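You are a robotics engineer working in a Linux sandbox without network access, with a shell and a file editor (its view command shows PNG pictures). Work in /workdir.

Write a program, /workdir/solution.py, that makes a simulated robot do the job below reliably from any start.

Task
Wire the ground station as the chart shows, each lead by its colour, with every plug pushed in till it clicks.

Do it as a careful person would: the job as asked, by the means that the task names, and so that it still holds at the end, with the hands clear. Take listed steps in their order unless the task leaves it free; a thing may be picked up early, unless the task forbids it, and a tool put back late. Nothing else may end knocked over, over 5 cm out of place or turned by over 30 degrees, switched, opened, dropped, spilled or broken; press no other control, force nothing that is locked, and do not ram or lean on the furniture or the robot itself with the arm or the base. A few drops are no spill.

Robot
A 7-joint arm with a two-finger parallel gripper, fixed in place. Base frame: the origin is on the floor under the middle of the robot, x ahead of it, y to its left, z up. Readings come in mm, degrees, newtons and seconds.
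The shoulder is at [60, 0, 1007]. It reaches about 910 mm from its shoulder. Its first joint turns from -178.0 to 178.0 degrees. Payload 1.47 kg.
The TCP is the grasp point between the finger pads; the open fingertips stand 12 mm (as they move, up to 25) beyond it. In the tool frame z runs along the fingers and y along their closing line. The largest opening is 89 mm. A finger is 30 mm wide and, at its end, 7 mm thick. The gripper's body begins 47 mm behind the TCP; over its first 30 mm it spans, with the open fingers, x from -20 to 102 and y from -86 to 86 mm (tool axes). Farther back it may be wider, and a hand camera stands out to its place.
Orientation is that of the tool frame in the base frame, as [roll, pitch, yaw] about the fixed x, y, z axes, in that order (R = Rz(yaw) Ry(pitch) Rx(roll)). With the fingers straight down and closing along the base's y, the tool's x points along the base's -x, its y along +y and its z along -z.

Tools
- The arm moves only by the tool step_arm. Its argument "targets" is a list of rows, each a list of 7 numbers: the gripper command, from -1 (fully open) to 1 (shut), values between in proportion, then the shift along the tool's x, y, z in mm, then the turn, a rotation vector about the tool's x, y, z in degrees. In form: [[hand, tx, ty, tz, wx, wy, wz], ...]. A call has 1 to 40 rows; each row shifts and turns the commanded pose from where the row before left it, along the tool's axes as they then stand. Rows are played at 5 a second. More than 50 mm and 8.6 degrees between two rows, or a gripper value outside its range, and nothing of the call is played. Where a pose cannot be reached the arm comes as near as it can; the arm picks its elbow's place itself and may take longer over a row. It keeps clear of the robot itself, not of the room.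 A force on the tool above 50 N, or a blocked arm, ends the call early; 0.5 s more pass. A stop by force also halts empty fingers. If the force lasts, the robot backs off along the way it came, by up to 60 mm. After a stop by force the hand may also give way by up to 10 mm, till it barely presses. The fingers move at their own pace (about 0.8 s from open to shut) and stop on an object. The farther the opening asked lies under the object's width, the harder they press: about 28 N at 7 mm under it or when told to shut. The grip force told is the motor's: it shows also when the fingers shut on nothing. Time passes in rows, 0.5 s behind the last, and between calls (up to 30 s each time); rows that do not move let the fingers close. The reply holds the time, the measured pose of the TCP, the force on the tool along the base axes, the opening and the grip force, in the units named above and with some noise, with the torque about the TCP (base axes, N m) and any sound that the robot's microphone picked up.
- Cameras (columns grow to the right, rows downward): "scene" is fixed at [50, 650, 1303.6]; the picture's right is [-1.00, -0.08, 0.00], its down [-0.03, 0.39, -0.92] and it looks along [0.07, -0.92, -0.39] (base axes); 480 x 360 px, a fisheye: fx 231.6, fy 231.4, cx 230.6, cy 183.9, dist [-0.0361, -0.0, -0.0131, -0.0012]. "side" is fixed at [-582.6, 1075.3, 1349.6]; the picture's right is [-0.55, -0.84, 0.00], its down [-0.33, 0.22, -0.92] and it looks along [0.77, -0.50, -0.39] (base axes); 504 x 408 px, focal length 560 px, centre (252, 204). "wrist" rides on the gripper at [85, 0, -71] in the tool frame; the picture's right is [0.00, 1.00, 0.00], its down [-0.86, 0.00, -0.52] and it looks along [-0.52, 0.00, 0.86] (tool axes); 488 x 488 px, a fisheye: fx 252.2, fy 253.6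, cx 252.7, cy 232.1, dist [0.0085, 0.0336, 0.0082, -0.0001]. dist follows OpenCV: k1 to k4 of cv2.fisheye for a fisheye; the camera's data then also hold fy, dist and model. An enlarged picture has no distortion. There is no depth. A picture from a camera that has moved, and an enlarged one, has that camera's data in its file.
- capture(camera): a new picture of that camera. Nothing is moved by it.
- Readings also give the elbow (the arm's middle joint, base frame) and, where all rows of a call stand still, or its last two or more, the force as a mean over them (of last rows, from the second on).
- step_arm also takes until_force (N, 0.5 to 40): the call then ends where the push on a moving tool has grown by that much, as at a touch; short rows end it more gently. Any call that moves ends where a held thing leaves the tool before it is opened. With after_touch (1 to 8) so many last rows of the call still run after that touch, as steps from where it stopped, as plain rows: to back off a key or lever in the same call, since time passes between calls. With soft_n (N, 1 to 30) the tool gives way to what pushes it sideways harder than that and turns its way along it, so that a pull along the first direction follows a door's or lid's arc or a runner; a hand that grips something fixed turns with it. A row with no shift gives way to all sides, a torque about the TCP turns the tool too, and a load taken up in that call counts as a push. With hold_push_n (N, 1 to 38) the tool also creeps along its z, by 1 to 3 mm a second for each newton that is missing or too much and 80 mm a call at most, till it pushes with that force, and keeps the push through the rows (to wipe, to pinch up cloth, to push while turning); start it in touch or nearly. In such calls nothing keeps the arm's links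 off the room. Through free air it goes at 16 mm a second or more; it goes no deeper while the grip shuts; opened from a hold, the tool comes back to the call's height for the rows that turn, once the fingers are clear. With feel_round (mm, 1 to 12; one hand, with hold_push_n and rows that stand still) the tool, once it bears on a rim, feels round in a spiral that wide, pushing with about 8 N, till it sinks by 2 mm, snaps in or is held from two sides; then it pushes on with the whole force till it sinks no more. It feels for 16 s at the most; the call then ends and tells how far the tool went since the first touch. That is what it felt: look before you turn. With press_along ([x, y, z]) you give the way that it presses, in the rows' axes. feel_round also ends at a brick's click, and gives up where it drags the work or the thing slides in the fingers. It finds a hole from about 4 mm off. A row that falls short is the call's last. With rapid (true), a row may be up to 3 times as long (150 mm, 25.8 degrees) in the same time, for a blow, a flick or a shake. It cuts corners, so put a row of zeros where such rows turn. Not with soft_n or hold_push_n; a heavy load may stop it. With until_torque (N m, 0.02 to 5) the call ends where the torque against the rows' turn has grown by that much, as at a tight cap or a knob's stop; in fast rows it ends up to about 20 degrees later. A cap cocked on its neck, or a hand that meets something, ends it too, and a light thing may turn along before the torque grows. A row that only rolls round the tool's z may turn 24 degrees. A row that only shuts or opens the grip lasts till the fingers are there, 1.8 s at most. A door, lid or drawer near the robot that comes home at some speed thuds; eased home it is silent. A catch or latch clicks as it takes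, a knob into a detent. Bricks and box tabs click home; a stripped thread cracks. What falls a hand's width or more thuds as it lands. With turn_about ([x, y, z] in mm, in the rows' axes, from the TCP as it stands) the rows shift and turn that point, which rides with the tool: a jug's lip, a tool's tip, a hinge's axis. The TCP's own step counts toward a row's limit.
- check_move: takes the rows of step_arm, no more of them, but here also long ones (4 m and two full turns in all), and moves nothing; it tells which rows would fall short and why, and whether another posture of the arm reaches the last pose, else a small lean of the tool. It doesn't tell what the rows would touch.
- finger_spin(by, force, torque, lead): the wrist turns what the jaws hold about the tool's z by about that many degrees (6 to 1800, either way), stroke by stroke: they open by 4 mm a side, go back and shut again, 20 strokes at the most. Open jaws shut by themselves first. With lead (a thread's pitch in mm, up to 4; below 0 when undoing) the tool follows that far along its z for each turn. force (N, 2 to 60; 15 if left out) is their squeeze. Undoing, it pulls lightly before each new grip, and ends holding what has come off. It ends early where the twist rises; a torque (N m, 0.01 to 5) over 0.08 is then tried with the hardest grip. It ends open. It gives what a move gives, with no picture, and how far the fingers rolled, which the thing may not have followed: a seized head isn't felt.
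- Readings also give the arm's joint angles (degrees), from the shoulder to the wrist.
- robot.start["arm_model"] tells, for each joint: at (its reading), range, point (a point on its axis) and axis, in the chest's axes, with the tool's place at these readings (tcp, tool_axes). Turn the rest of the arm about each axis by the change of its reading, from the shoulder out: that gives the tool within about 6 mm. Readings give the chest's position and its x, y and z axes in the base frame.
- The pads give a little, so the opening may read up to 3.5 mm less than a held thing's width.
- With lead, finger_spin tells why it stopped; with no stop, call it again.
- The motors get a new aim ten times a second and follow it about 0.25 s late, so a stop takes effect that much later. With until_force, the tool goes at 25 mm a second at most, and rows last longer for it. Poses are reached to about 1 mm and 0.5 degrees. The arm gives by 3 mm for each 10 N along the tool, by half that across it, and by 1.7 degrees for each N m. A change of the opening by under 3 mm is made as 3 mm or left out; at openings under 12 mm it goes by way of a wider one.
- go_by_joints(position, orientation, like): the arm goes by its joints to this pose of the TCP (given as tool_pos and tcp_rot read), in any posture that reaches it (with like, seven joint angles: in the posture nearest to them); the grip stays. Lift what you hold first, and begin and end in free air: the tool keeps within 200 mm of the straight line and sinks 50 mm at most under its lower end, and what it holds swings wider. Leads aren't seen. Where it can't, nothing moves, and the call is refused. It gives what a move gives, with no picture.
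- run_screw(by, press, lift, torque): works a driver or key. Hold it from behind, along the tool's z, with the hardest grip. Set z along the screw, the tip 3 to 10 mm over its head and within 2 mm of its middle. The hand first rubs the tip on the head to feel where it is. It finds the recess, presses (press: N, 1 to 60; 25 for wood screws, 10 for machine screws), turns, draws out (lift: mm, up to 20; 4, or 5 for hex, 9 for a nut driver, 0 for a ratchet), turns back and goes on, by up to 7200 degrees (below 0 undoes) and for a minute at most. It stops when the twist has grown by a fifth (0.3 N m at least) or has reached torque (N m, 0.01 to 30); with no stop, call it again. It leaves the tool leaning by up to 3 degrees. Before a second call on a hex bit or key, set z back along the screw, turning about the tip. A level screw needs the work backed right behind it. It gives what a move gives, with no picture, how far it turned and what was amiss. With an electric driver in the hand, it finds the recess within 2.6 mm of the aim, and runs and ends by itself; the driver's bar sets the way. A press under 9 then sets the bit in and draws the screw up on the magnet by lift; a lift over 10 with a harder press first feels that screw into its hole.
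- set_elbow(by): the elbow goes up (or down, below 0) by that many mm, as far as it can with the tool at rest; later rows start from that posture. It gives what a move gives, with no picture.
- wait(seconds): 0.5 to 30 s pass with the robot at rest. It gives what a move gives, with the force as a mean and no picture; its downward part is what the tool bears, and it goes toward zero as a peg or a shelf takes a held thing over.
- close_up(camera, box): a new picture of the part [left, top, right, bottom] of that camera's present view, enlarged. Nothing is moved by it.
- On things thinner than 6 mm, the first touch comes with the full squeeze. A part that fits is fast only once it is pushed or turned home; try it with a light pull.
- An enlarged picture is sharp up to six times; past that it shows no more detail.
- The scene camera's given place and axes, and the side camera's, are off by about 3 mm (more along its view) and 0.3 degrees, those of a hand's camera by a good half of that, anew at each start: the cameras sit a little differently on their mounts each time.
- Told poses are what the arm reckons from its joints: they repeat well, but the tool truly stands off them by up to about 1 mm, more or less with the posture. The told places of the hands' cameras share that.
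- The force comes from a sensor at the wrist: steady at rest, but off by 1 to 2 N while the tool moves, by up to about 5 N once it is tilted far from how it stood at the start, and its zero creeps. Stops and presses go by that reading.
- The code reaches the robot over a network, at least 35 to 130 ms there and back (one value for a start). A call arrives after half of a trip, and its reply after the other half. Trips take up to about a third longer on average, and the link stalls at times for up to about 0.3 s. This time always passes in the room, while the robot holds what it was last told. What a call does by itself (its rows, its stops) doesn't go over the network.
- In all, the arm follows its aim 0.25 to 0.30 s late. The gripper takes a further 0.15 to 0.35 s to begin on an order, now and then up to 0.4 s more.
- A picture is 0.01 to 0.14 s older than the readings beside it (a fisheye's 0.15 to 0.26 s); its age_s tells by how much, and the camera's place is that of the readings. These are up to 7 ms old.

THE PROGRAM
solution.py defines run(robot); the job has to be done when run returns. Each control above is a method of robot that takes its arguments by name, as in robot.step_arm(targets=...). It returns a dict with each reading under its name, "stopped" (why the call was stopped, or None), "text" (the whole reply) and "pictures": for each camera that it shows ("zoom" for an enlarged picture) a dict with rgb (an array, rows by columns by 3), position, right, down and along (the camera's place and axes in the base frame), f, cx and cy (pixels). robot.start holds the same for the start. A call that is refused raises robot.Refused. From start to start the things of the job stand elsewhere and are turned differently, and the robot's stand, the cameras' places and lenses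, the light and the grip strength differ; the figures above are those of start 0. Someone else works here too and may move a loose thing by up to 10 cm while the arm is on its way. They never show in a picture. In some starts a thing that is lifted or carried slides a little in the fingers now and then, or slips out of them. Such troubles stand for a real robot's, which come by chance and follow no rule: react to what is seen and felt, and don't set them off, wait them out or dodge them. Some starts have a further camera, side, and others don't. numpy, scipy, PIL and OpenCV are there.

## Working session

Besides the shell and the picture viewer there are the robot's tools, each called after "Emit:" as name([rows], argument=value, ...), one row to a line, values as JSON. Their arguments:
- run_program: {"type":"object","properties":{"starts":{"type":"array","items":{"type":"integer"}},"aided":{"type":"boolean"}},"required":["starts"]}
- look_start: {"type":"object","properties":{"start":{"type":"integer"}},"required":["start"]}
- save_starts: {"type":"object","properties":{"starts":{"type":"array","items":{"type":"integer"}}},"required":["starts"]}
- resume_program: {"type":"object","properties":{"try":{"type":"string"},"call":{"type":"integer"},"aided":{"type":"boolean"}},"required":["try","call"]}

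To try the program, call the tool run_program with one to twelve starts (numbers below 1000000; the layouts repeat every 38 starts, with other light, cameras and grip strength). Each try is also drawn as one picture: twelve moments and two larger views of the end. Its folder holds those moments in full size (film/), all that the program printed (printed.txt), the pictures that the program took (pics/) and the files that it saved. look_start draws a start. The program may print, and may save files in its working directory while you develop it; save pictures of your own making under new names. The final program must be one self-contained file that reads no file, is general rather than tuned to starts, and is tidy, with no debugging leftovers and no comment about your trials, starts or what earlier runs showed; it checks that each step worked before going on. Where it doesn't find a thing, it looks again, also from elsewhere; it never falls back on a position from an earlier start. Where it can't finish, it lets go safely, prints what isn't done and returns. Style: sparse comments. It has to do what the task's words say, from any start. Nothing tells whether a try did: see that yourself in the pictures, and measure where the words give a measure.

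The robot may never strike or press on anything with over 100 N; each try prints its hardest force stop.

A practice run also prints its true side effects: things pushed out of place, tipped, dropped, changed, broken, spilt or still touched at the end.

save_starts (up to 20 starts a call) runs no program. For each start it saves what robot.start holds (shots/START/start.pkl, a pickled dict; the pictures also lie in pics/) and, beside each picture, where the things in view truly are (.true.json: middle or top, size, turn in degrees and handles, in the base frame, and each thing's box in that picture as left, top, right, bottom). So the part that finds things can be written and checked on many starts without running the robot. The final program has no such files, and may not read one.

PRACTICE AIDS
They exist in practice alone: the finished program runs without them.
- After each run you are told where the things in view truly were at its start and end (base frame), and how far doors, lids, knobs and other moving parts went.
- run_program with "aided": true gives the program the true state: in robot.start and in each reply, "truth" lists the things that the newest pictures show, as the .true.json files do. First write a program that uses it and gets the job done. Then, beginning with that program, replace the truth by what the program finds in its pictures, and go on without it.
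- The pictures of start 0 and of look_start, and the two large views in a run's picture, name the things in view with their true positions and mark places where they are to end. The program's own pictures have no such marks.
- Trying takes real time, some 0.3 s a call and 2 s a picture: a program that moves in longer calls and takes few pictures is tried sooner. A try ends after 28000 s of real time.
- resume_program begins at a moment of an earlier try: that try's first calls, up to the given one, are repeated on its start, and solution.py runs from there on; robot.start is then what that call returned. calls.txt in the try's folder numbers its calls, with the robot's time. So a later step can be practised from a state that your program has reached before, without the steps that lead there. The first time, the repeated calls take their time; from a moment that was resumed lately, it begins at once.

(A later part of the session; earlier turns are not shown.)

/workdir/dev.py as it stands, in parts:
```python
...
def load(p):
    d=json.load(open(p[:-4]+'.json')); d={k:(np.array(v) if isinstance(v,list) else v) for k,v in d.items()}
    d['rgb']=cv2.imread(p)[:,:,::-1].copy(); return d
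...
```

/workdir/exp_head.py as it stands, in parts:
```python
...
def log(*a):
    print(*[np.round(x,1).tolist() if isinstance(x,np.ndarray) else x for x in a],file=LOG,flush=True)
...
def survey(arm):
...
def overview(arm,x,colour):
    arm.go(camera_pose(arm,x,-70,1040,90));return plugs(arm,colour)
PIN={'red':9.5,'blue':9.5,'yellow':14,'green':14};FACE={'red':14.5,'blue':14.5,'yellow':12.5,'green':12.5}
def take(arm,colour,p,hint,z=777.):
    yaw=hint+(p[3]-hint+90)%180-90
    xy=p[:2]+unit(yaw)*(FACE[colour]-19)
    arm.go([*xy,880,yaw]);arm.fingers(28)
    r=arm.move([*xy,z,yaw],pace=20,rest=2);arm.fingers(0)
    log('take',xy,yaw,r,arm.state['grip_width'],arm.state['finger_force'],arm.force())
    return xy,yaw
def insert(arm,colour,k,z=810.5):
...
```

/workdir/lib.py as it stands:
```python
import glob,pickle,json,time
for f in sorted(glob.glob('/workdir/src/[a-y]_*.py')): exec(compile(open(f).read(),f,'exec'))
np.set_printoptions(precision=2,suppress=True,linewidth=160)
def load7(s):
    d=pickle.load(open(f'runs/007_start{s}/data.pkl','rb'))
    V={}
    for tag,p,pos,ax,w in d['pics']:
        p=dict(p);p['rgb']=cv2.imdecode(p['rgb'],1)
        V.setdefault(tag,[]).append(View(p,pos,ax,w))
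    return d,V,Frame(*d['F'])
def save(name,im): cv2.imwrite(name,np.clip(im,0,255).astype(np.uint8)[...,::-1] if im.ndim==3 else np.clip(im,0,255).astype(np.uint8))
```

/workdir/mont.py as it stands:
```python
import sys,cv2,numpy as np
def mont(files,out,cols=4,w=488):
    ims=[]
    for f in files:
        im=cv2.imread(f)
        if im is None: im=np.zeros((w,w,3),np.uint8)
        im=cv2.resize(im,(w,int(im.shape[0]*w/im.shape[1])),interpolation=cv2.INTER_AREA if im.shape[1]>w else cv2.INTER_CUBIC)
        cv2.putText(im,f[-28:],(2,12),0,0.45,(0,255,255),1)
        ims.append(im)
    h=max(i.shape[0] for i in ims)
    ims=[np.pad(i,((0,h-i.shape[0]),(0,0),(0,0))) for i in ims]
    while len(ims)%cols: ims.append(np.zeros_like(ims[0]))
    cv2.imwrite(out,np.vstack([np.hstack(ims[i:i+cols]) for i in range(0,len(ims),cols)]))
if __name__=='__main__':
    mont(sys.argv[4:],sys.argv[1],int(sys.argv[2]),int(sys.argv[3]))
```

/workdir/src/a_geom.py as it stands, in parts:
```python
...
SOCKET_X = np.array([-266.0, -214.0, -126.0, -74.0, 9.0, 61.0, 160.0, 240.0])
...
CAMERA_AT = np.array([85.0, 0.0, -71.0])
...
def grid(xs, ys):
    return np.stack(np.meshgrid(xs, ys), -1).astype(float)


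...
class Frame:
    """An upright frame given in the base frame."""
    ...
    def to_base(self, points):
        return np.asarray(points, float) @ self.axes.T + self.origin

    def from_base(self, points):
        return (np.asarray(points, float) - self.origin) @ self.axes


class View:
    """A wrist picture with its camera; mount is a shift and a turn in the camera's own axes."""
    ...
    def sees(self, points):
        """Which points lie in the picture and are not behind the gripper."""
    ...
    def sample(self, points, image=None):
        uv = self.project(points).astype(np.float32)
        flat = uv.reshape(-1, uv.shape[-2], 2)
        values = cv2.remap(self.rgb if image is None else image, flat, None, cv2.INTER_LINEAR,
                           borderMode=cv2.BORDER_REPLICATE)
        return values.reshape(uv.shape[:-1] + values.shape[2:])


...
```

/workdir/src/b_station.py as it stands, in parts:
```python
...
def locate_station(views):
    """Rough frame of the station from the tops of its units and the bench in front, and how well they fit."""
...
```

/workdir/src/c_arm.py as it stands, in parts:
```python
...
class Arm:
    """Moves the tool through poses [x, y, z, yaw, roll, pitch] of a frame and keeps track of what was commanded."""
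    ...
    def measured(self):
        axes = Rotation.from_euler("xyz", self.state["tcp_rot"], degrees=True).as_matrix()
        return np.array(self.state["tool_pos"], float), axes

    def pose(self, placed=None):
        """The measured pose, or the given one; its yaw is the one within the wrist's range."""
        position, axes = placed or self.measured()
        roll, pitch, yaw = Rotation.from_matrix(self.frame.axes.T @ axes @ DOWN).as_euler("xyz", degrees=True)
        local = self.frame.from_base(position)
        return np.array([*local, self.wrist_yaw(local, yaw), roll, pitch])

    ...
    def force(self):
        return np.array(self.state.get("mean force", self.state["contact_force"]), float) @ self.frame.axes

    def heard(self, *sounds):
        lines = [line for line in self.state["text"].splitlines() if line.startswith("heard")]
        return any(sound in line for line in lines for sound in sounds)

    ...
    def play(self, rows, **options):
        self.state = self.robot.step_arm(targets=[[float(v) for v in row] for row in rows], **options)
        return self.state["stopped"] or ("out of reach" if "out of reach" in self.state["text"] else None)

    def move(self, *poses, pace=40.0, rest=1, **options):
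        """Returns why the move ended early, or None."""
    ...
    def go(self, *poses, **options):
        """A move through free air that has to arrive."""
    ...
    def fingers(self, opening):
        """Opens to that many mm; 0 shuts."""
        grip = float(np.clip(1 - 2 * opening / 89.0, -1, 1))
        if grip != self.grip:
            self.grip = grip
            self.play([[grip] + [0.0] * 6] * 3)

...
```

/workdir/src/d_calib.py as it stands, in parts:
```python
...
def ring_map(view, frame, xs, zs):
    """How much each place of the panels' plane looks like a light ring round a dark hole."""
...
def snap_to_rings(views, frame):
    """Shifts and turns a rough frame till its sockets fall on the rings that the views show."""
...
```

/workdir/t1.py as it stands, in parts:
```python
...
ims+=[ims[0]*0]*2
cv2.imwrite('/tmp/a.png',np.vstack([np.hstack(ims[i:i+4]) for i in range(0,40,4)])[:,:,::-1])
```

```bash
cd /workdir; cat > e3.py <<'EOF'

def st(arm,f0):
    c=arm.pose(arm.aim);p=arm.pose()
    return f'c{np.round(c,1).tolist()} d{np.round(p-c,1).tolist()} F{np.round(arm.force()-f0,1).tolist()} M{np.round(np.array(arm.state["moment"])@arm.frame.axes,2).tolist()}'+' '.join(l for l in arm.state['text'].splitlines() if l.startswith('heard'))
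def run(robot):
    arm=Arm(robot);survey(arm)
    c='red';P=overview(arm,-330,c)
    xy,yaw=take(arm,c,P[1],0,777)
    arm.go([*xy,811,yaw],pace=20);arm.go([-70,-80,811,0],[-126,-42,810.5,90],pace=20)
    arm.go([-100,-32,810.5,90],rest=3);f0=arm.force()
    for y in (-29,-27,-25,-23,-21):
        arm.move([-100,y,810.5,90],rest=2);log('blk',st(arm,f0))
    arm.move([-100,-32,810.5,90],rest=2);log('back',st(arm,f0))
    for k in (2,3):
        x=SOCKET_X[k];z=810.5
        arm.go([x,-32,z,90],rest=3);f0=arm.force();cmd=np.array([x,-29.,z,90,0,0])
        for i in range(20):
            arm.move(cmd,rest=2);log('ins',st(arm,f0));p=arm.pose();f=arm.force()-f0
            if arm.heard('snap') or f[1]<-15: break
            cmd[1]+=1.5;cmd[5]=-0.45*max(cmd[1]-p[1]-0.7,0)
            cmd[0]+=0.3*f[0];cmd[2]+=0.2*f[2]
        cmd=arm.pose();cmd[3:]=90,0,0
        for y in np.arange(-21,-42,-2.):
            cmd[1]=y;cmd[5]=-0.45*(y-arm.pose()[1]+1);arm.move(cmd,rest=2)
            if abs((arm.force()-f0)[1])>1 or arm.heard('pop'): log('pull',st(arm,f0))
    arm.go([-70,-80,811,0],[-70,-80,778,0],pace=20);arm.fingers(20);arm.go([-70,-80,880,0])
    for x,roll,z in [(-120,0,781),(-120,0,811),(-120,0,825),(-120,0,840),(35,0,781),(-120,15,784),(-120,25,784),(35,15,784),(35,25,784)]:
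        s=np.sin(np.radians(roll))
        arm.go([x,-85,880,0],[x,-85,z+8,0,roll]);r=arm.move([x,-10,z+8,0,roll],pace=3,until_force=2.5)
        log('side',x,roll,z+8,arm.pose(),bool(r));arm.move([x,-85,z+8,0,roll])
EOF
cat src/a_geom.py src/b_station.py src/c_arm.py src/d_calib.py exp_head.py e3.py > solution.py
```

```text
(no output)
```

Emit:
run_program(starts=[37], aided=true)

```text
start 37: the program crashed; ended at 35 s after 17 calls; force stops 0; side effects: none; picture: runs/010_start37/film.png
truly, at the start (base frame, mm): red lead middle [394.0, 246.0, 754.0]; red plug middle [396.0, 368.0, 756.0], turned -3.0 degrees; red plug middle [385.0, 124.0, 756.0], turned 177.0 degrees; yellow lead middle [434.0, 137.0, 753.0]; yellow plug middle [446.0, 356.0, 756.0], turned -2.0 degrees; yellow plug middle [428.0, -83.0, 756.0], turned 178.0 degrees; green lead middle [455.0, -350.0, 754.0]; green plug middle [458.0, -225.0, 756.0], turned 0.0 degrees; green plug middle [458.0, -475.0, 756.0], turned 180.0 degrees; blue lead middle [407.0, -201.0, 753.0]; blue plug middle [403.0, 32.0, 756.0], turned 0.0 degrees; blue plug middle [405.0, -433.0, 756.0], turned -180.0 degrees; ground station middle [658.0, -80.0, 848.0], turned -84.0 degrees
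truly, at the end (base frame, mm): red lead middle [402.0, 202.0, 754.0]; red plug middle [398.0, 325.0, 756.0], turned 0.0 degrees; red plug middle [401.0, 80.0, 756.0], turned -179.0 degrees; yellow lead middle [434.0, 137.0, 753.0]; yellow plug middle [446.0, 356.0, 756.0], turned -2.0 degrees; yellow plug middle [428.0, -83.0, 756.0], turned 178.0 degrees; green lead middle [455.0, -350.0, 754.0]; green plug middle [458.0, -225.0, 756.0], turned 0.0 degrees; green plug middle [458.0, -475.0, 756.0], turned 180.0 degrees; blue lead middle [407.0, -201.0, 753.0]; blue plug middle [406.0, 31.0, 757.0], turned -3.0 degrees; blue plug middle [405.0, -433.0, 757.0], turned -180.0 degrees; ground station middle [658.0, -80.0, 848.0], turned -84.0 degrees
Traceback (most recent call last):
  File "solution.py", line 470, in run
    arm.go([*xy,811,yaw],pace=20);arm.go([-70,-80,811,0],[-126,-42,810.5,90],pace=20)
                                  ~~~~~~^^^^^^^^^^^^^^^^^^^^^^^^^^^^^^^^^^^^^^^^^^^^^
  File "solution.py", line 271, in go
    raise Trouble(f"the arm stopped on its way ({stopped})")
<run_path>.Trouble: the arm stopped on its way (stopped in row 5: the held thing left the tool; the commanded pose is now the measured one)
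```

```bash
cd /workdir; for s in 37; do cat runs/010_start$s/log.txt | sed 's/np.float64//; s/, /,/g'; done; ls runs/009_start75/pics | head -20
```

```text
frame [518.4,-92.6,-0.3] -84.44996527460331 (17,(0.1456518213462208)) [-136.5,-447.3,1007.3]
take [-232.9,-111.2] -8.5500347253967 None 12.8 27.7 [0.1,-0.1,-0.3]
000_scene.json
000_scene.png
000_side.json
000_side.png
000_wrist.json
000_wrist.png
005_wrist.json
005_wrist.png
008_wrist.json
008_wrist.png
010_wrist.json
010_wrist.png
013_wrist.json
013_wrist.png
015_wrist.json
015_wrist.png
035_wrist.json
035_wrist.png
057_wrist.json
057_wrist.png
```

Emit:
run_program(starts=[29], aided=true)

```text
start 29: the program ran to its end; ended at 183 s after 97 calls; force stops 0; side effects: none; picture: runs/011_start29/film.png
truly, at the start (base frame, mm): red lead middle [361.0, 152.0, 754.0]; red plug middle [358.0, 274.0, 756.0], turned 0.0 degrees; red plug middle [359.0, 30.0, 756.0], turned -180.0 degrees; yellow lead middle [407.0, 78.0, 753.0]; yellow plug middle [417.0, 297.0, 756.0], turned -2.0 degrees; yellow plug middle [402.0, -142.0, 756.0], turned 178.0 degrees; green lead middle [405.0, -379.0, 754.0]; green plug middle [409.0, -255.0, 756.0], turned 0.0 degrees; green plug middle [407.0, -504.0, 756.0], turned 180.0 degrees; blue lead middle [333.0, -276.0, 753.0]; blue plug middle [332.0, -44.0, 756.0], turned -1.0 degrees; blue plug middle [327.0, -509.0, 756.0], turned 179.0 degrees; controller box middle [497.0, 490.0, 759.0], turned -82.0 degrees; ground station middle [600.0, -109.0, 848.0], turned -87.0 degrees
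truly, at the end (base frame, mm): red lead middle [286.0, -28.0, 699.0]; red plug middle [269.0, -25.0, 582.0], turned 146.0 degrees; red plug middle [359.0, -50.0, 765.0], turned -104.0 degrees; yellow lead middle [408.0, 77.0, 753.0]; yellow plug middle [417.0, 297.0, 757.0], turned -2.0 degrees; yellow plug middle [412.0, -142.0, 757.0], turned -177.0 degrees; green lead middle [405.0, -379.0, 754.0]; green plug middle [409.0, -255.0, 756.0], turned 0.0 degrees; green plug middle [407.0, -504.0, 756.0], turned 180.0 degrees; blue lead middle [332.0, -276.0, 753.0]; blue plug middle [329.0, -44.0, 756.0], turned 0.0 degrees; blue plug middle [327.0, -508.0, 757.0], turned 179.0 degrees; ground station middle [600.0, -109.0, 848.0], turned -87.0 degrees
```

```bash
cd /workdir; cat runs/011_start29/log.txt | sed 's/np.float64//; s/, /,/g'; python3 mont.py /tmp/m.png 4 488 runs/009_start75/pics/0{05,08,10,13}_wrist.png
```

```text
frame [459.8,-116.9,-0.0] -86.59397733951165 (17,(0.11353347821542455)) [-140.4,-392.1,1007.0]
take [-157.1,-91.6] -3.406022660488361 None 12.7 27.9 [-0.0,0.4,-0.4]
blk c[-100.0,-29.0,810.5,90.0,0.0,0.0] d[-0.5,0.1,0.1,-0.3,0.1,0.2] F[0.1,-2.2,0.1] M[-0.12,0.01,-0.02]
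blk c[-100.0,-27.0,810.5,90.0,0.0,0.0] d[-0.5,-1.8,-0.4,-0.2,0.2,0.6] F[-0.5,-7.1,1.4] M[-0.18,-0.01,0.0]
blk c[-100.0,-25.0,810.5,90.0,0.0,0.0] d[-0.4,-3.9,-0.5,-0.3,0.2,0.8] F[-0.4,-10.0,2.5] M[-0.17,0.01,0.0]
blk c[-100.0,-23.0,810.5,90.0,0.0,0.0] d[-0.3,-5.6,-1.2,-0.3,0.2,1.0] F[-0.2,-12.3,3.4] M[-0.19,0.0,-0.01]
blk c[-100.0,-21.0,810.5,90.0,0.0,0.0] d[-0.5,-7.5,-1.7,-0.4,0.2,1.4] F[0.2,-16.8,4.7] M[-0.29,-0.03,-0.03]
back c[-100.0,-32.0,810.5,90.0,0.0,0.0] d[-0.3,0.9,0.5,-0.3,0.2,0.1] F[-0.3,-0.3,-0.2] M[-0.08,0.01,0.0]
ins c[-126.0,-29.0,810.5,90.0,0.0,0.0] d[-0.4,0.6,0.2,-0.3,0.1,0.2] F[0.6,-1.4,-0.2] M[-0.04,-0.01,-0.02]
ins c[-125.8,-27.5,810.5,90.0,0.0,-0.1] d[-0.4,-0.1,0.7,-0.2,0.2,0.4] F[-0.5,-3.5,-0.2] M[-0.09,0.02,0.0]
ins c[-126.0,-26.0,810.4,90.0,0.0,-0.4] d[-0.2,-1.3,0.3,-0.1,0.3,0.3] F[-0.5,-4.6,0.6] M[-0.05,-0.03,0.0]
ins c[-126.1,-24.5,810.5,90.0,0.0,-1.0] d[0.1,-2.2,-0.2,-0.1,0.3,0.7] F[0.2,-6.5,-0.1] M[-0.1,0.02,0.0]
ins c[-126.0,-23.0,810.5,90.0,0.0,-1.4] d[0.2,-2.6,-0.6,-0.2,0.1,0.6] F[1.1,-7.4,0.7] M[-0.14,0.01,-0.03]
ins c[-125.7,-21.5,810.6,90.0,0.0,-1.5] d[-0.2,-3.8,-0.6,-0.2,0.1,0.9] F[1.6,-10.1,1.0] M[-0.23,-0.03,-0.04]
ins c[-125.2,-20.0,810.9,90.0,0.0,-2.1] d[-0.6,-5.2,-1.0,-0.3,0.2,1.0] F[0.4,-11.4,1.8] M[-0.26,-0.02,-0.02]
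ins c[-125.1,-18.5,811.2,90.0,0.0,-2.7] d[-0.6,-6.7,-1.7,-0.3,0.1,0.8] F[0.8,-13.9,2.5] M[-0.27,-0.02,-0.02]
ins c[-124.9,-17.0,811.7,90.0,0.0,-3.4] d[-0.8,-7.9,-2.3,-0.2,0.3,1.4] F[-0.3,-15.7,2.0] M[-0.28,-0.01,0.01]
pull c[-125.7,-21.0,809.4,90.0,0.0,-2.2] d[-0.1,-3.7,0.1,-0.2,-0.0,0.4] F[0.3,-11.0,3.3] M[-0.16,0.01,0.0]
pull c[-125.7,-23.0,809.4,90.0,0.0,-1.2] d[-0.1,-1.2,0.5,-0.3,0.3,0.4] F[1.1,-6.3,1.0] M[-0.12,-0.0,-0.03]
pull c[-125.7,-25.0,809.4,90.0,0.0,-0.1] d[-0.0,1.1,0.9,-0.1,-0.0,0.0] F[0.5,-1.1,0.5] M[-0.04,-0.01,-0.01]
pull c[-125.7,-27.0,809.4,90.0,0.0,0.9] d[-0.1,3.2,1.1,-0.2,-0.1,-0.6] F[0.9,4.5,-2.1] M[-0.02,-0.07,-0.03]
pull c[-125.7,-29.0,809.4,90.0,0.0,1.9] d[-0.2,3.2,1.5,-0.3,0.2,-0.6] F[0.4,3.9,-0.3] M[-0.01,-0.04,-0.02]
ins c[-74.0,-29.0,810.5,90.0,0.0,0.0] d[-0.5,0.5,0.2,-0.1,0.1,0.2] F[-0.5,-1.4,-0.3] M[-0.1,0.04,0.01]
ins c[-74.1,-27.5,810.4,90.0,0.0,-0.1] d[-0.3,-0.1,0.5,-0.2,0.1,0.4] F[0.1,-3.2,-0.5] M[-0.11,0.06,-0.01]
ins c[-74.1,-26.0,810.4,90.0,0.0,-0.4] d[-0.3,-1.0,0.1,-0.2,0.2,0.3] F[0.2,-5.3,0.9] M[-0.1,-0.02,-0.01]
ins c[-74.1,-24.5,810.5,90.0,0.0,-0.8] d[-0.0,-2.2,-0.3,-0.3,0.3,0.5] F[-0.4,-6.6,0.3] M[-0.15,-0.0,0.0]
ins c[-74.2,-23.0,810.6,90.0,0.0,-1.4] d[0.3,-2.6,-0.6,-0.3,0.1,0.6] F[0.2,-8.3,0.9] M[-0.19,-0.01,-0.02]
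ins c[-74.1,-21.5,810.8,90.0,0.0,-1.5] d[0.2,-3.7,-0.7,-0.4,0.1,0.9] F[1.0,-10.3,1.1] M[-0.21,0.01,-0.04]
ins c[-73.8,-20.0,811.0,90.0,0.0,-2.0] d[0.0,-5.1,-1.0,-0.2,0.4,0.9] F[0.3,-11.6,1.4] M[-0.29,-0.01,-0.01]
ins c[-73.7,-18.5,811.3,90.0,0.0,-2.7] d[-0.3,-6.1,-1.8,-0.5,0.3,0.8] F[-0.1,-14.6,2.3] M[-0.23,0.01,-0.02]
ins c[-73.7,-17.0,811.7,90.0,0.0,-3.1] d[-0.2,-7.4,-2.3,-0.5,0.3,1.4] F[0.7,-17.0,2.8] M[-0.3,0.03,-0.03]
pull c[-73.9,-21.0,809.4,90.0,0.0,-2.0] d[0.1,-3.3,0.1,-0.2,0.0,0.5] F[0.6,-9.5,2.0] M[-0.19,0.0,-0.03]
pull c[-73.9,-23.0,809.4,90.0,0.0,-1.0] d[0.0,-1.2,0.4,-0.3,0.0,0.1] F[0.2,-6.2,0.7] M[-0.16,0.01,-0.01]
pull c[-73.9,-25.0,809.4,90.0,0.0,-0.1] d[0.0,1.3,0.8,-0.3,0.0,-0.2] F[-0.7,-1.2,0.7] M[-0.06,0.0,0.0]
pull c[-73.9,-27.0,809.4,90.0,0.0,1.0] d[0.1,3.5,1.2,-0.3,0.1,-0.5] F[0.3,4.1,-1.7] M[-0.03,-0.03,-0.02]
pull c[-73.9,-29.0,809.4,90.0,0.0,2.0] d[0.4,3.8,1.6,0.2,-0.1,-0.5] F[0.1,4.7,-0.5] M[0.03,-0.02,-0.02]
side -120 0 789 [-120.1,-61.1,790.0,0.1,0.2,0.2] True
side -120 0 819 [-120.3,-29.0,820.1,0.1,0.2,0.2] True
side -120 0 833 [-120.3,-23.6,833.8,-0.0,-0.0,0.2] True
side -120 0 848 [-120.0,-23.3,848.8,-0.0,-0.1,0.2] True
side 35 0 789 [34.4,-38.5,790.5,-0.0,0.1,0.2] True
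side -120 15 792 [-120.6,-37.5,794.4,-0.2,15.2,0.1] True
side -120 25 792 [-120.1,-28.5,793.5,0.1,24.8,0.1] True
side 35 15 792 [34.4,-27.3,794.5,-0.1,15.1,0.1] True
side 35 25 792 [34.7,-53.3,791.8,-0.1,25.1,0.0] True
```

View /tmp/m.png

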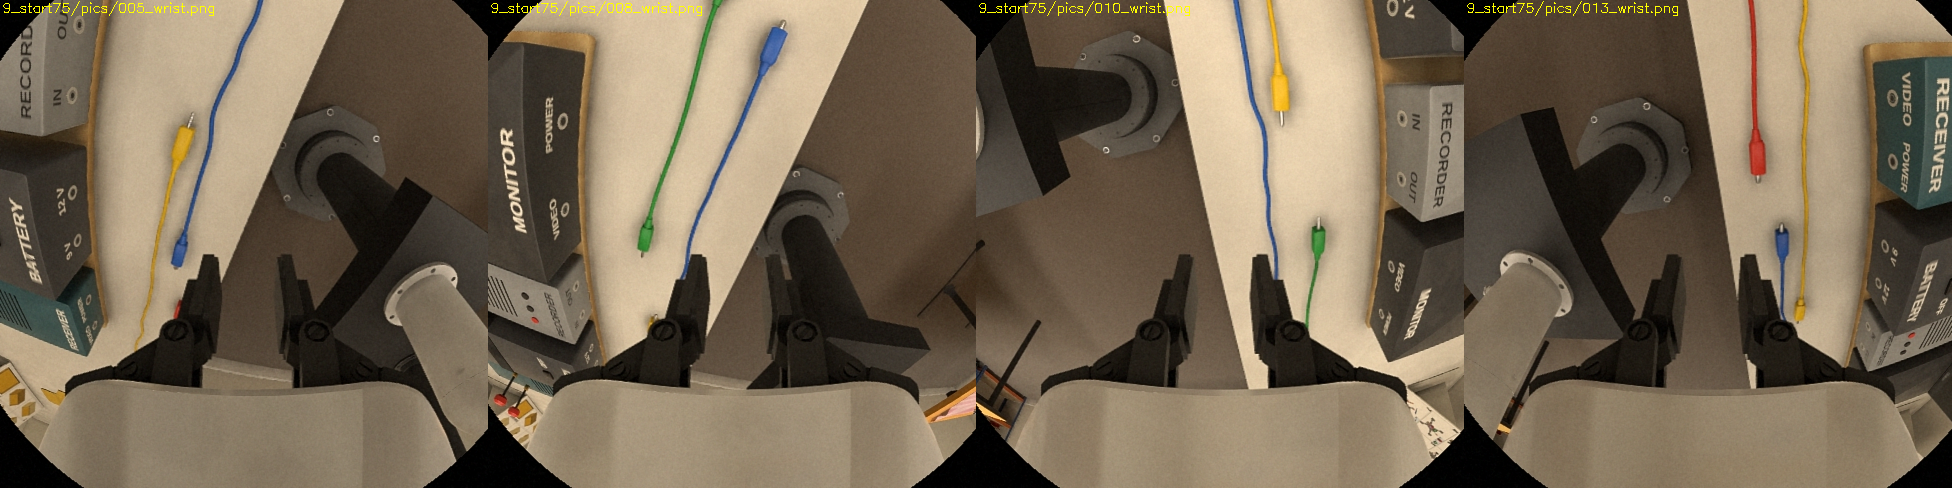

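```bash
cd /workdir; cat > e4.py <<'EOF'

def trial(arm,c,k,mode,z=810.5):
    x=SOCKET_X[k];touch=-19-PIN[c]
    arm.go([x,touch-4,z,90],rest=3);f0=arm.force();out=[];side=np.zeros(3)
    def note():
        p=arm.pose();f=arm.force()-f0
        out.append(f'{p[1]+19-0.35*p[5]:.1f}:{-f[1]:.0f}'+(f'({f[0]:.0f},{f[2]:.0f})' if np.hypot(f[0],f[2])>2 else '')+('SNAP' if arm.heard('snap') else ''))
        return p,f
    if mode=='feel':
        arm.move([x,touch+3,z,90],pace=3,rest=2);note()
        arm.play([[1]+[0]*6]*10,hold_push_n=14,feel_round=3,press_along=[1,0,0]);arm.aim=arm.measured();note();out.append(str(arm.state['stopped'])[:50])
    else:
        y=touch+3;d=0
        while y<-19+13:
            cmd=np.array([x,y,z+0.25*d,90,0,-0.18*d]);cmd[:3]+=side
            if mode=='wiggle': arm.move(cmd+[0,0,0,0,0,2],cmd+[0,0,0,2,0,0],cmd+[0,0,0,0,0,-2],cmd+[0,0,0,-2,0,0],cmd,rest=2)
            else: arm.move(cmd,rest=2,pace=3)
            p,f=note()
            if arm.heard('snap'): break
            side+=np.array([0.25,0,0.15])*f
            y+=2;d=max(y-p[1]-1,0)
    log(c,k,mode,' '.join(out));out.clear()
    arm.move([x,-21,z,90],rest=1)
    for y in np.arange(-24,-46,-3.):
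        arm.move([x,y,z,90],rest=2);p,f=note()
        if arm.heard('pop'): out.append('POP')
        if p[1]<touch-2: break
    log('     pull',' '.join(out))
def run(robot):
    arm=Arm(robot);survey(arm)
    for c,side,ks,X in (('red',1,(2,3,1),-330),('blue',-1,(7,),0),('green',-1,(5,6,4),270)):
        P=overview(arm,X,c);p=P[-1] if side>0 else P[0]
        if c=='blue' or p[1]>-66: continue
        xy,yaw=take(arm,c,p,90-90*side,777)
        arm.go([*xy,811,yaw],pace=20);arm.go([SOCKET_X[ks[0]]+56*side,-80,811,yaw],[SOCKET_X[ks[0]],-42,810.5,90],pace=20)
        for k,mode in zip(ks,('plain','wiggle','feel')): trial(arm,c,k,mode)
        arm.go([SOCKET_X[ks[0]]+56*side,-80,811,yaw],pace=20);arm.fingers(28);arm.move([SOCKET_X[ks[0]]+56*side,-80,880,yaw])
EOF
cat src/a_geom.py src/b_station.py src/c_arm.py src/d_calib.py exp_head.py e4.py > solution.py
cat >> lib.py <<'EOF'
def pic_view(path,opening=28):
    d=json.load(open(path[:-4]+'.json'));d['rgb']=cv2.imread(path)[:,:,::-1]
    right,along=np.array(d['right']),np.array(d['along']);down=np.array(d['down'])
    x=-.857*down-.515*along;z=-.515*down+.857*along
    u,_,v=np.linalg.svd(np.stack([x,right,z],1));ax=u@v
    return View(d,np.array(d['position'])-ax@CAMERA_AT,ax,opening)
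EOF
cat > t4.py <<'EOF'
from lib import *
V=[pic_view(f'runs/009_start75/pics/0{n}_wrist.png') for n in ('05','08','10','13')]
d=pickle.load(open('shots/37/start.pkl','rb'))
F=Frame([518.4,-92.5,0],-84.44)
xs,zs=np.arange(-340,320,.5),np.arange(760,820,.5)
rows=[]
for v in V:
    m=ring_map(v,F,xs,zs);P=F.to_base(np.insert(grid(xs,zs),1,0,axis=-1))
    rows+=[v.sample(P)[::-1]*(0.4+0.6*v.sees(P)[::-1,:,None]),np.repeat(m[::-1,:,None]*255,3,2)]
    print([round(float(m[48:72,int((x+340)*2)-12:int((x+340)*2)+12].max()),2) for x in SOCKET_X])
save('/tmp/a.png',np.vstack(rows))
G,sc=locate_station([pic_view('runs/009_start75/pics/000_wrist.png',89)]);print(F.from_base(G.origin),G.yaw-F.yaw)
G=snap_to_rings(V,G);print(F.from_base(G.origin),G.yaw-F.yaw)
EOF
python3 t4.py
```

```text
[0.81, 0.91, 0.95, 0.95, 0.77, 0.0, 0.0, 0.0]
[0.0, 0.0, 0.0, 0.0, 0.8, 0.88, 0.92, 0.94]
[0.0, 0.0, 0.0, 0.0, 0.64, 0.58, 0.66, 0.41]
[0.74, 0.68, 0.62, 0.58, 0.35, 0.0, 0.0, 0.0]
[ 0.82 -3.88  0.  ] 0.4399999999999977
[-1.22  2.1   0.  ] -0.060000000000002274
```

Emit:
run_program(starts=[27,37,16], aided=true)

```text
start 27: the program ran to its end; ended at 196 s after 111 calls; force stops 0; side effects: red lead a on the floor; red lead b on the floor; picture: runs/012_start27/film.png
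truly, at the start (base frame, mm): red lead middle [129.0, 370.0, 754.0]; red plug middle [27.0, 438.0, 756.0], turned 55.0 degrees; red plug middle [227.0, 297.0, 756.0], turned -125.0 degrees; yellow lead middle [254.0, 338.0, 753.0]; yellow plug middle [121.0, 513.0, 756.0], turned 38.0 degrees; yellow plug middle [391.0, 167.0, 756.0], turned -142.0 degrees; green lead middle [587.0, -17.0, 754.0]; green plug middle [485.0, 54.0, 756.0], turned 56.0 degrees; green plug middle [692.0, -84.0, 756.0], turned -124.0 degrees; blue lead middle [464.0, 38.0, 753.0]; blue plug middle [302.0, 204.0, 756.0], turned 44.0 degrees; blue plug middle [622.0, -133.0, 756.0], turned -136.0 degrees; ground station middle [527.0, 334.0, 848.0], turned -50.0 degrees
truly, at the end (base frame, mm): red lead middle [185.0, 184.0, 69.0]; red plug middle [275.0, 221.0, 15.0], turned 134.0 degrees; red plug middle [115.0, 171.0, 24.0], turned -122.0 degrees; yellow lead middle [254.0, 338.0, 753.0]; yellow plug middle [121.0, 513.0, 757.0], turned 38.0 degrees; yellow plug middle [392.0, 167.0, 757.0], turned -143.0 degrees; green lead middle [428.0, 97.0, 754.0]; green plug middle [356.0, 198.0, 758.0], turned 32.0 degrees; green plug middle [515.0, 8.0, 758.0], turned -133.0 degrees; blue lead middle [461.0, 35.0, 753.0]; blue plug middle [302.0, 204.0, 757.0], turned 44.0 degrees; blue plug middle [622.0, -133.0, 757.0], turned -136.0 degrees; ground station middle [527.0, 334.0, 848.0], turned -50.0 degrees
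truly, parts that move: yellow mailer right inner wall turns from 90 (shut) to 0 (open) degrees: -0 at the start, -0 to -0 on the way, -0 at the end; yellow mailer right wall top turns from 90 (shut) to 0 (open) degrees: -0 at the start, -0 to -0 on the way, -0 at the end

start 37: the program ran to its end; ended at 186 s after 109 calls; force stops 0; side effects: none; picture: runs/012_start37/film.png
truly, at the start (base frame, mm): red lead middle [394.0, 246.0, 754.0]; red plug middle [396.0, 368.0, 756.0], turned -3.0 degrees; red plug middle [385.0, 124.0, 756.0], turned 177.0 degrees; yellow lead middle [434.0, 137.0, 753.0]; yellow plug middle [446.0, 356.0, 756.0], turned -2.0 degrees; yellow plug middle [428.0, -83.0, 756.0], turned 178.0 degrees; green lead middle [455.0, -350.0, 754.0]; green plug middle [458.0, -225.0, 756.0], turned 0.0 degrees; green plug middle [458.0, -475.0, 756.0], turned 180.0 degrees; blue lead middle [407.0, -201.0, 753.0]; blue plug middle [403.0, 32.0, 756.0], turned 0.0 degrees; blue plug middle [405.0, -433.0, 756.0], turned -180.0 degrees; ground station middle [658.0, -80.0, 848.0], turned -84.0 degrees
truly, at the end (base frame, mm): red lead middle [329.0, 14.0, 695.0]; red plug middle [309.0, 21.0, 578.0], turned 137.0 degrees; red plug middle [402.0, -15.0, 765.0], turned -88.0 degrees; yellow lead middle [432.0, 137.0, 753.0]; yellow plug middle [446.0, 356.0, 757.0], turned -2.0 degrees; yellow plug middle [415.0, -82.0, 757.0], turned 171.0 degrees; green lead middle [428.0, -217.0, 754.0]; green plug middle [455.0, -96.0, 757.0], turned -14.0 degrees; green plug middle [423.0, -341.0, 757.0], turned 180.0 degrees; blue lead middle [404.0, -200.0, 753.0]; blue plug middle [403.0, 32.0, 756.0], turned -2.0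 degrees; blue plug middle [404.0, -433.0, 757.0], turned -177.0 degrees; ground station middle [658.0, -80.0, 848.0], turned -84.0 degrees

start 16: the program ran to its end; ended at 119 s after 62 calls; force stops 0; side effects: red lead a on the floor; picture: runs/012_start16/film.png
truly, at the start (base frame, mm): red lead middle [134.0, 444.0, 754.0]; red plug middle [34.0, 515.0, 756.0], turned 53.0 degrees; red plug middle [230.0, 368.0, 756.0], turned -127.0 degrees; yellow lead middle [234.0, 435.0, 753.0]; yellow plug middle [90.0, 601.0, 756.0], turned 42.0 degrees; yellow plug middle [383.0, 274.0, 756.0], turned -138.0 degrees; green lead middle [558.0, 112.0, 754.0]; green plug middle [488.0, 214.0, 756.0], turned 31.0 degrees; green plug middle [647.0, 27.0, 756.0], turned -130.0 degrees; blue lead middle [477.0, 145.0, 753.0]; blue plug middle [309.0, 306.0, 756.0], turned 46.0 degrees; blue plug middle [641.0, -20.0, 756.0], turned -135.0 degrees; ground station middle [523.0, 419.0, 848.0], turned -41.0 degrees
truly, at the end (base frame, mm): red lead middle [157.0, 256.0, 28.0]; red plug middle [168.0, 375.0, 6.0], turned -179.0 degrees; red plug middle [110.0, 151.0, 54.0], turned -43.0 degrees; yellow lead middle [234.0, 435.0, 753.0]; yellow plug middle [90.0, 601.0, 756.0], turned 42.0 degrees; yellow plug middle [383.0, 274.0, 756.0], turned -138.0 degrees; green lead middle [558.0, 112.0, 754.0]; green plug middle [488.0, 214.0, 756.0], turned 31.0 degrees; green plug middle [647.0, 27.0, 756.0], turned -130.0 degrees; blue lead middle [477.0, 145.0, 753.0]; blue plug middle [306.0, 302.0, 756.0], turned 49.0 degrees; blue plug middle [641.0, -20.0, 756.0], turned -135.0 degrees; top plate middle [857.0, -112.0, 767.0], turned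 -49.0 degrees; ground station middle [523.0, 419.0, 848.0], turned -41.0 degrees
```

```bash
cd /workdir; cat runs/012_start*/log.txt | sed 's/np.float64//; s/, /,/g'
```

```text
frame [430.2,313.8,-0.1] -41.018870844969484 (16,(0.21763075404812965)) [-73.4,-479.7,1007.1]
take [-191.1,-90.8] 4.018870844969484 None 12.8 28.5 [0.1,-0.1,0.2]
red 2 plain -7.3:1 -6.6:4 -6.2:6 -5.7:9 -4.3:10 -3.8:13 -3.0:15 -2.6:19(-0,2) -2.2:22(1,4) 1.5:18SNAP
     pull 1.5:-16(-3,-11) -1.9:-16(-4,-11) -11.5:-0 POP -14.4:0
red 3 wiggle -7.3:0 -6.3:3(-1,-2) -5.5:6 -4.0:6(-2,-2) -3.4:11 -2.9:14(-1,2) -2.3:17(-0,3) -1.1:16 1.4:14SNAP
     pull 1.3:-15(-3,-11) -9.1:-9(-2,-6) POP -12.0:-0
red 1 feel -7.2:1 -2.9:8 stopped in row 10: it sank and bears again,or is 
     pull -3.0:-3(-2,-4) -7.8:-2 -11.3:-0 -13.5:-0
frame [419.3,242.5,-0.0] -49.98563461291968 (18,(0.21082846182178297)) [-45.3,-431.1,1007.0]
take [-169.7,-113.4] 14.985634612919682 None 12.9 28.5 [0.2,-0.1,-0.0]
red 2 plain -7.6:4 -7.0:5 -6.8:9 -5.6:10 -5.1:14 -4.9:16(0,3) -3.8:18(0,2) -3.3:21(1,2) -0.2:18SNAP
     pull -0.2:-8(-1,-8) -0.2:-15(-1,-11) -2.8:-17(-0,-11) -13.1:-6(-0,-3) POP
red 3 wiggle -7.7:4 -7.2:7(1,2) -5.9:8(-0,2) -5.3:9 -4.9:12 -4.1:16(0,3) -3.0:17 -1.2:16SNAP
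     pull -1.1:-6(-0,-4) -1.2:-13(-2,-8) -2.7:-17(-2,-10) -13.4:-3 POP
red 1 feel -8.1:4 -5.0:8(1,3) stopped in row 10: it sank and bears again,or is 
     pull -5.0:2(2,1) -5.2:-6(1,-3) -10.8:-2 -14.0:-0
take [192.9,-69.1] 195.98563461291968 None 12.9 28.2 [0.2,-0.1,-0.0]
green 5 plain -11.9:1 -10.6:3(2,-1) -9.5:5 -7.4:5 -6.2:6 -5.7:8 -4.7:11 -4.2:13 -2.7:14 -1.1:14SNAP
     pull -1.1:-9(3,-7) -1.5:-14(3,-10) -9.3:-8(2,-6) -13.3:-2(1,-2) POP -17.1:0
green 6 wiggle -11.6:0 -10.1:3 -8.1:3 -6.6:3 -5.7:6 -4.6:9 -4.1:12(-1,3) -3.4:13(-0,2) -1.6:12SNAP
     pull -1.6:-7(4,-4) -2.0:-13(4,-8) -8.9:-11(4,-7) -14.4:-3 POP -17.2:-0
green 4 feel -11.8:1 -4.6:7(2,2) stopped in row 10: it sank and bears again,or is 
     pull -4.4:-2(3,-3) -4.4:-7(2,-6) -8.9:-7(3,-5) -13.7:-1 -16.6:-0
frame [518.3,-92.9,-0.3] -84.47678537668787 (16,(0.16386174416291716)) [-136.5,-447.2,1007.3]
take [-233.1,-111.1] -8.523214623312128 None 12.8 27.5 [0.2,-0.2,0.2]
red 2 plain -10.5:7(1,3) -7.9:9(1,2) -7.2:9 -6.3:11(1,3) -4.3:10 -2.5:10SNAP
     pull -2.5:-6(-0,-3) -4.0:-10(1,-5) -10.1:-3 POP -14.3:0
red 3 wiggle -10.2:9(-1,4) -7.3:6 -6.1:7 -4.3:8 -2.8:8SNAP
     pull -2.7:-5(-0,-3) -4.0:-9(0,-5) -10.4:-3 POP -13.9:0
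red 1 feel -11.7:9(0,3) -3.8:9(0,2)SNAP stopped in row 10: it sank and bears again,or is 
     pull -4.0:-1(1,2) -4.1:-7 -6.8:-10(-0,-3) -14.2:-0 POP
take [132.2,-73.4] 174.47678537668787 None 12.8 27.8 [0.3,-0.5,-0.2]
green 5 plain -12.3:2 -11.8:4(0,-3) -10.4:6 -8.0:6(0,-3) -7.1:7 -6.2:11 -5.8:13 -5.1:15 -4.7:19(-1,3) -4.3:20 -1.8:19SNAP
     pull -1.9:-8(3,-9) -2.0:-14(3,-11) -4.3:-14(2,-10) -4.6:-20(3,-13) -4.8:-25(4,-15) -20.0:-0 POP
green 6 wiggle -11.7:3(-2,1) -11.1:4 -9.2:5 -7.4:5 -6.8:7 -6.1:10 -5.5:13 -5.3:14 -3.1:15 -1.5:13SNAP
     pull -1.5:-5(0,-3) -1.6:-12(2,-6) -2.5:-17(5,-10) -4.3:-19(4,-11) -17.2:0 POP
green 4 feel -12.2:2 -5.9:9 stopped in row 10: it sank and bears again,or is 
     pull -6.3:2 -6.3:-4(3,-5) -8.4:-6(3,-6) -13.9:-1 -16.2:-0
```

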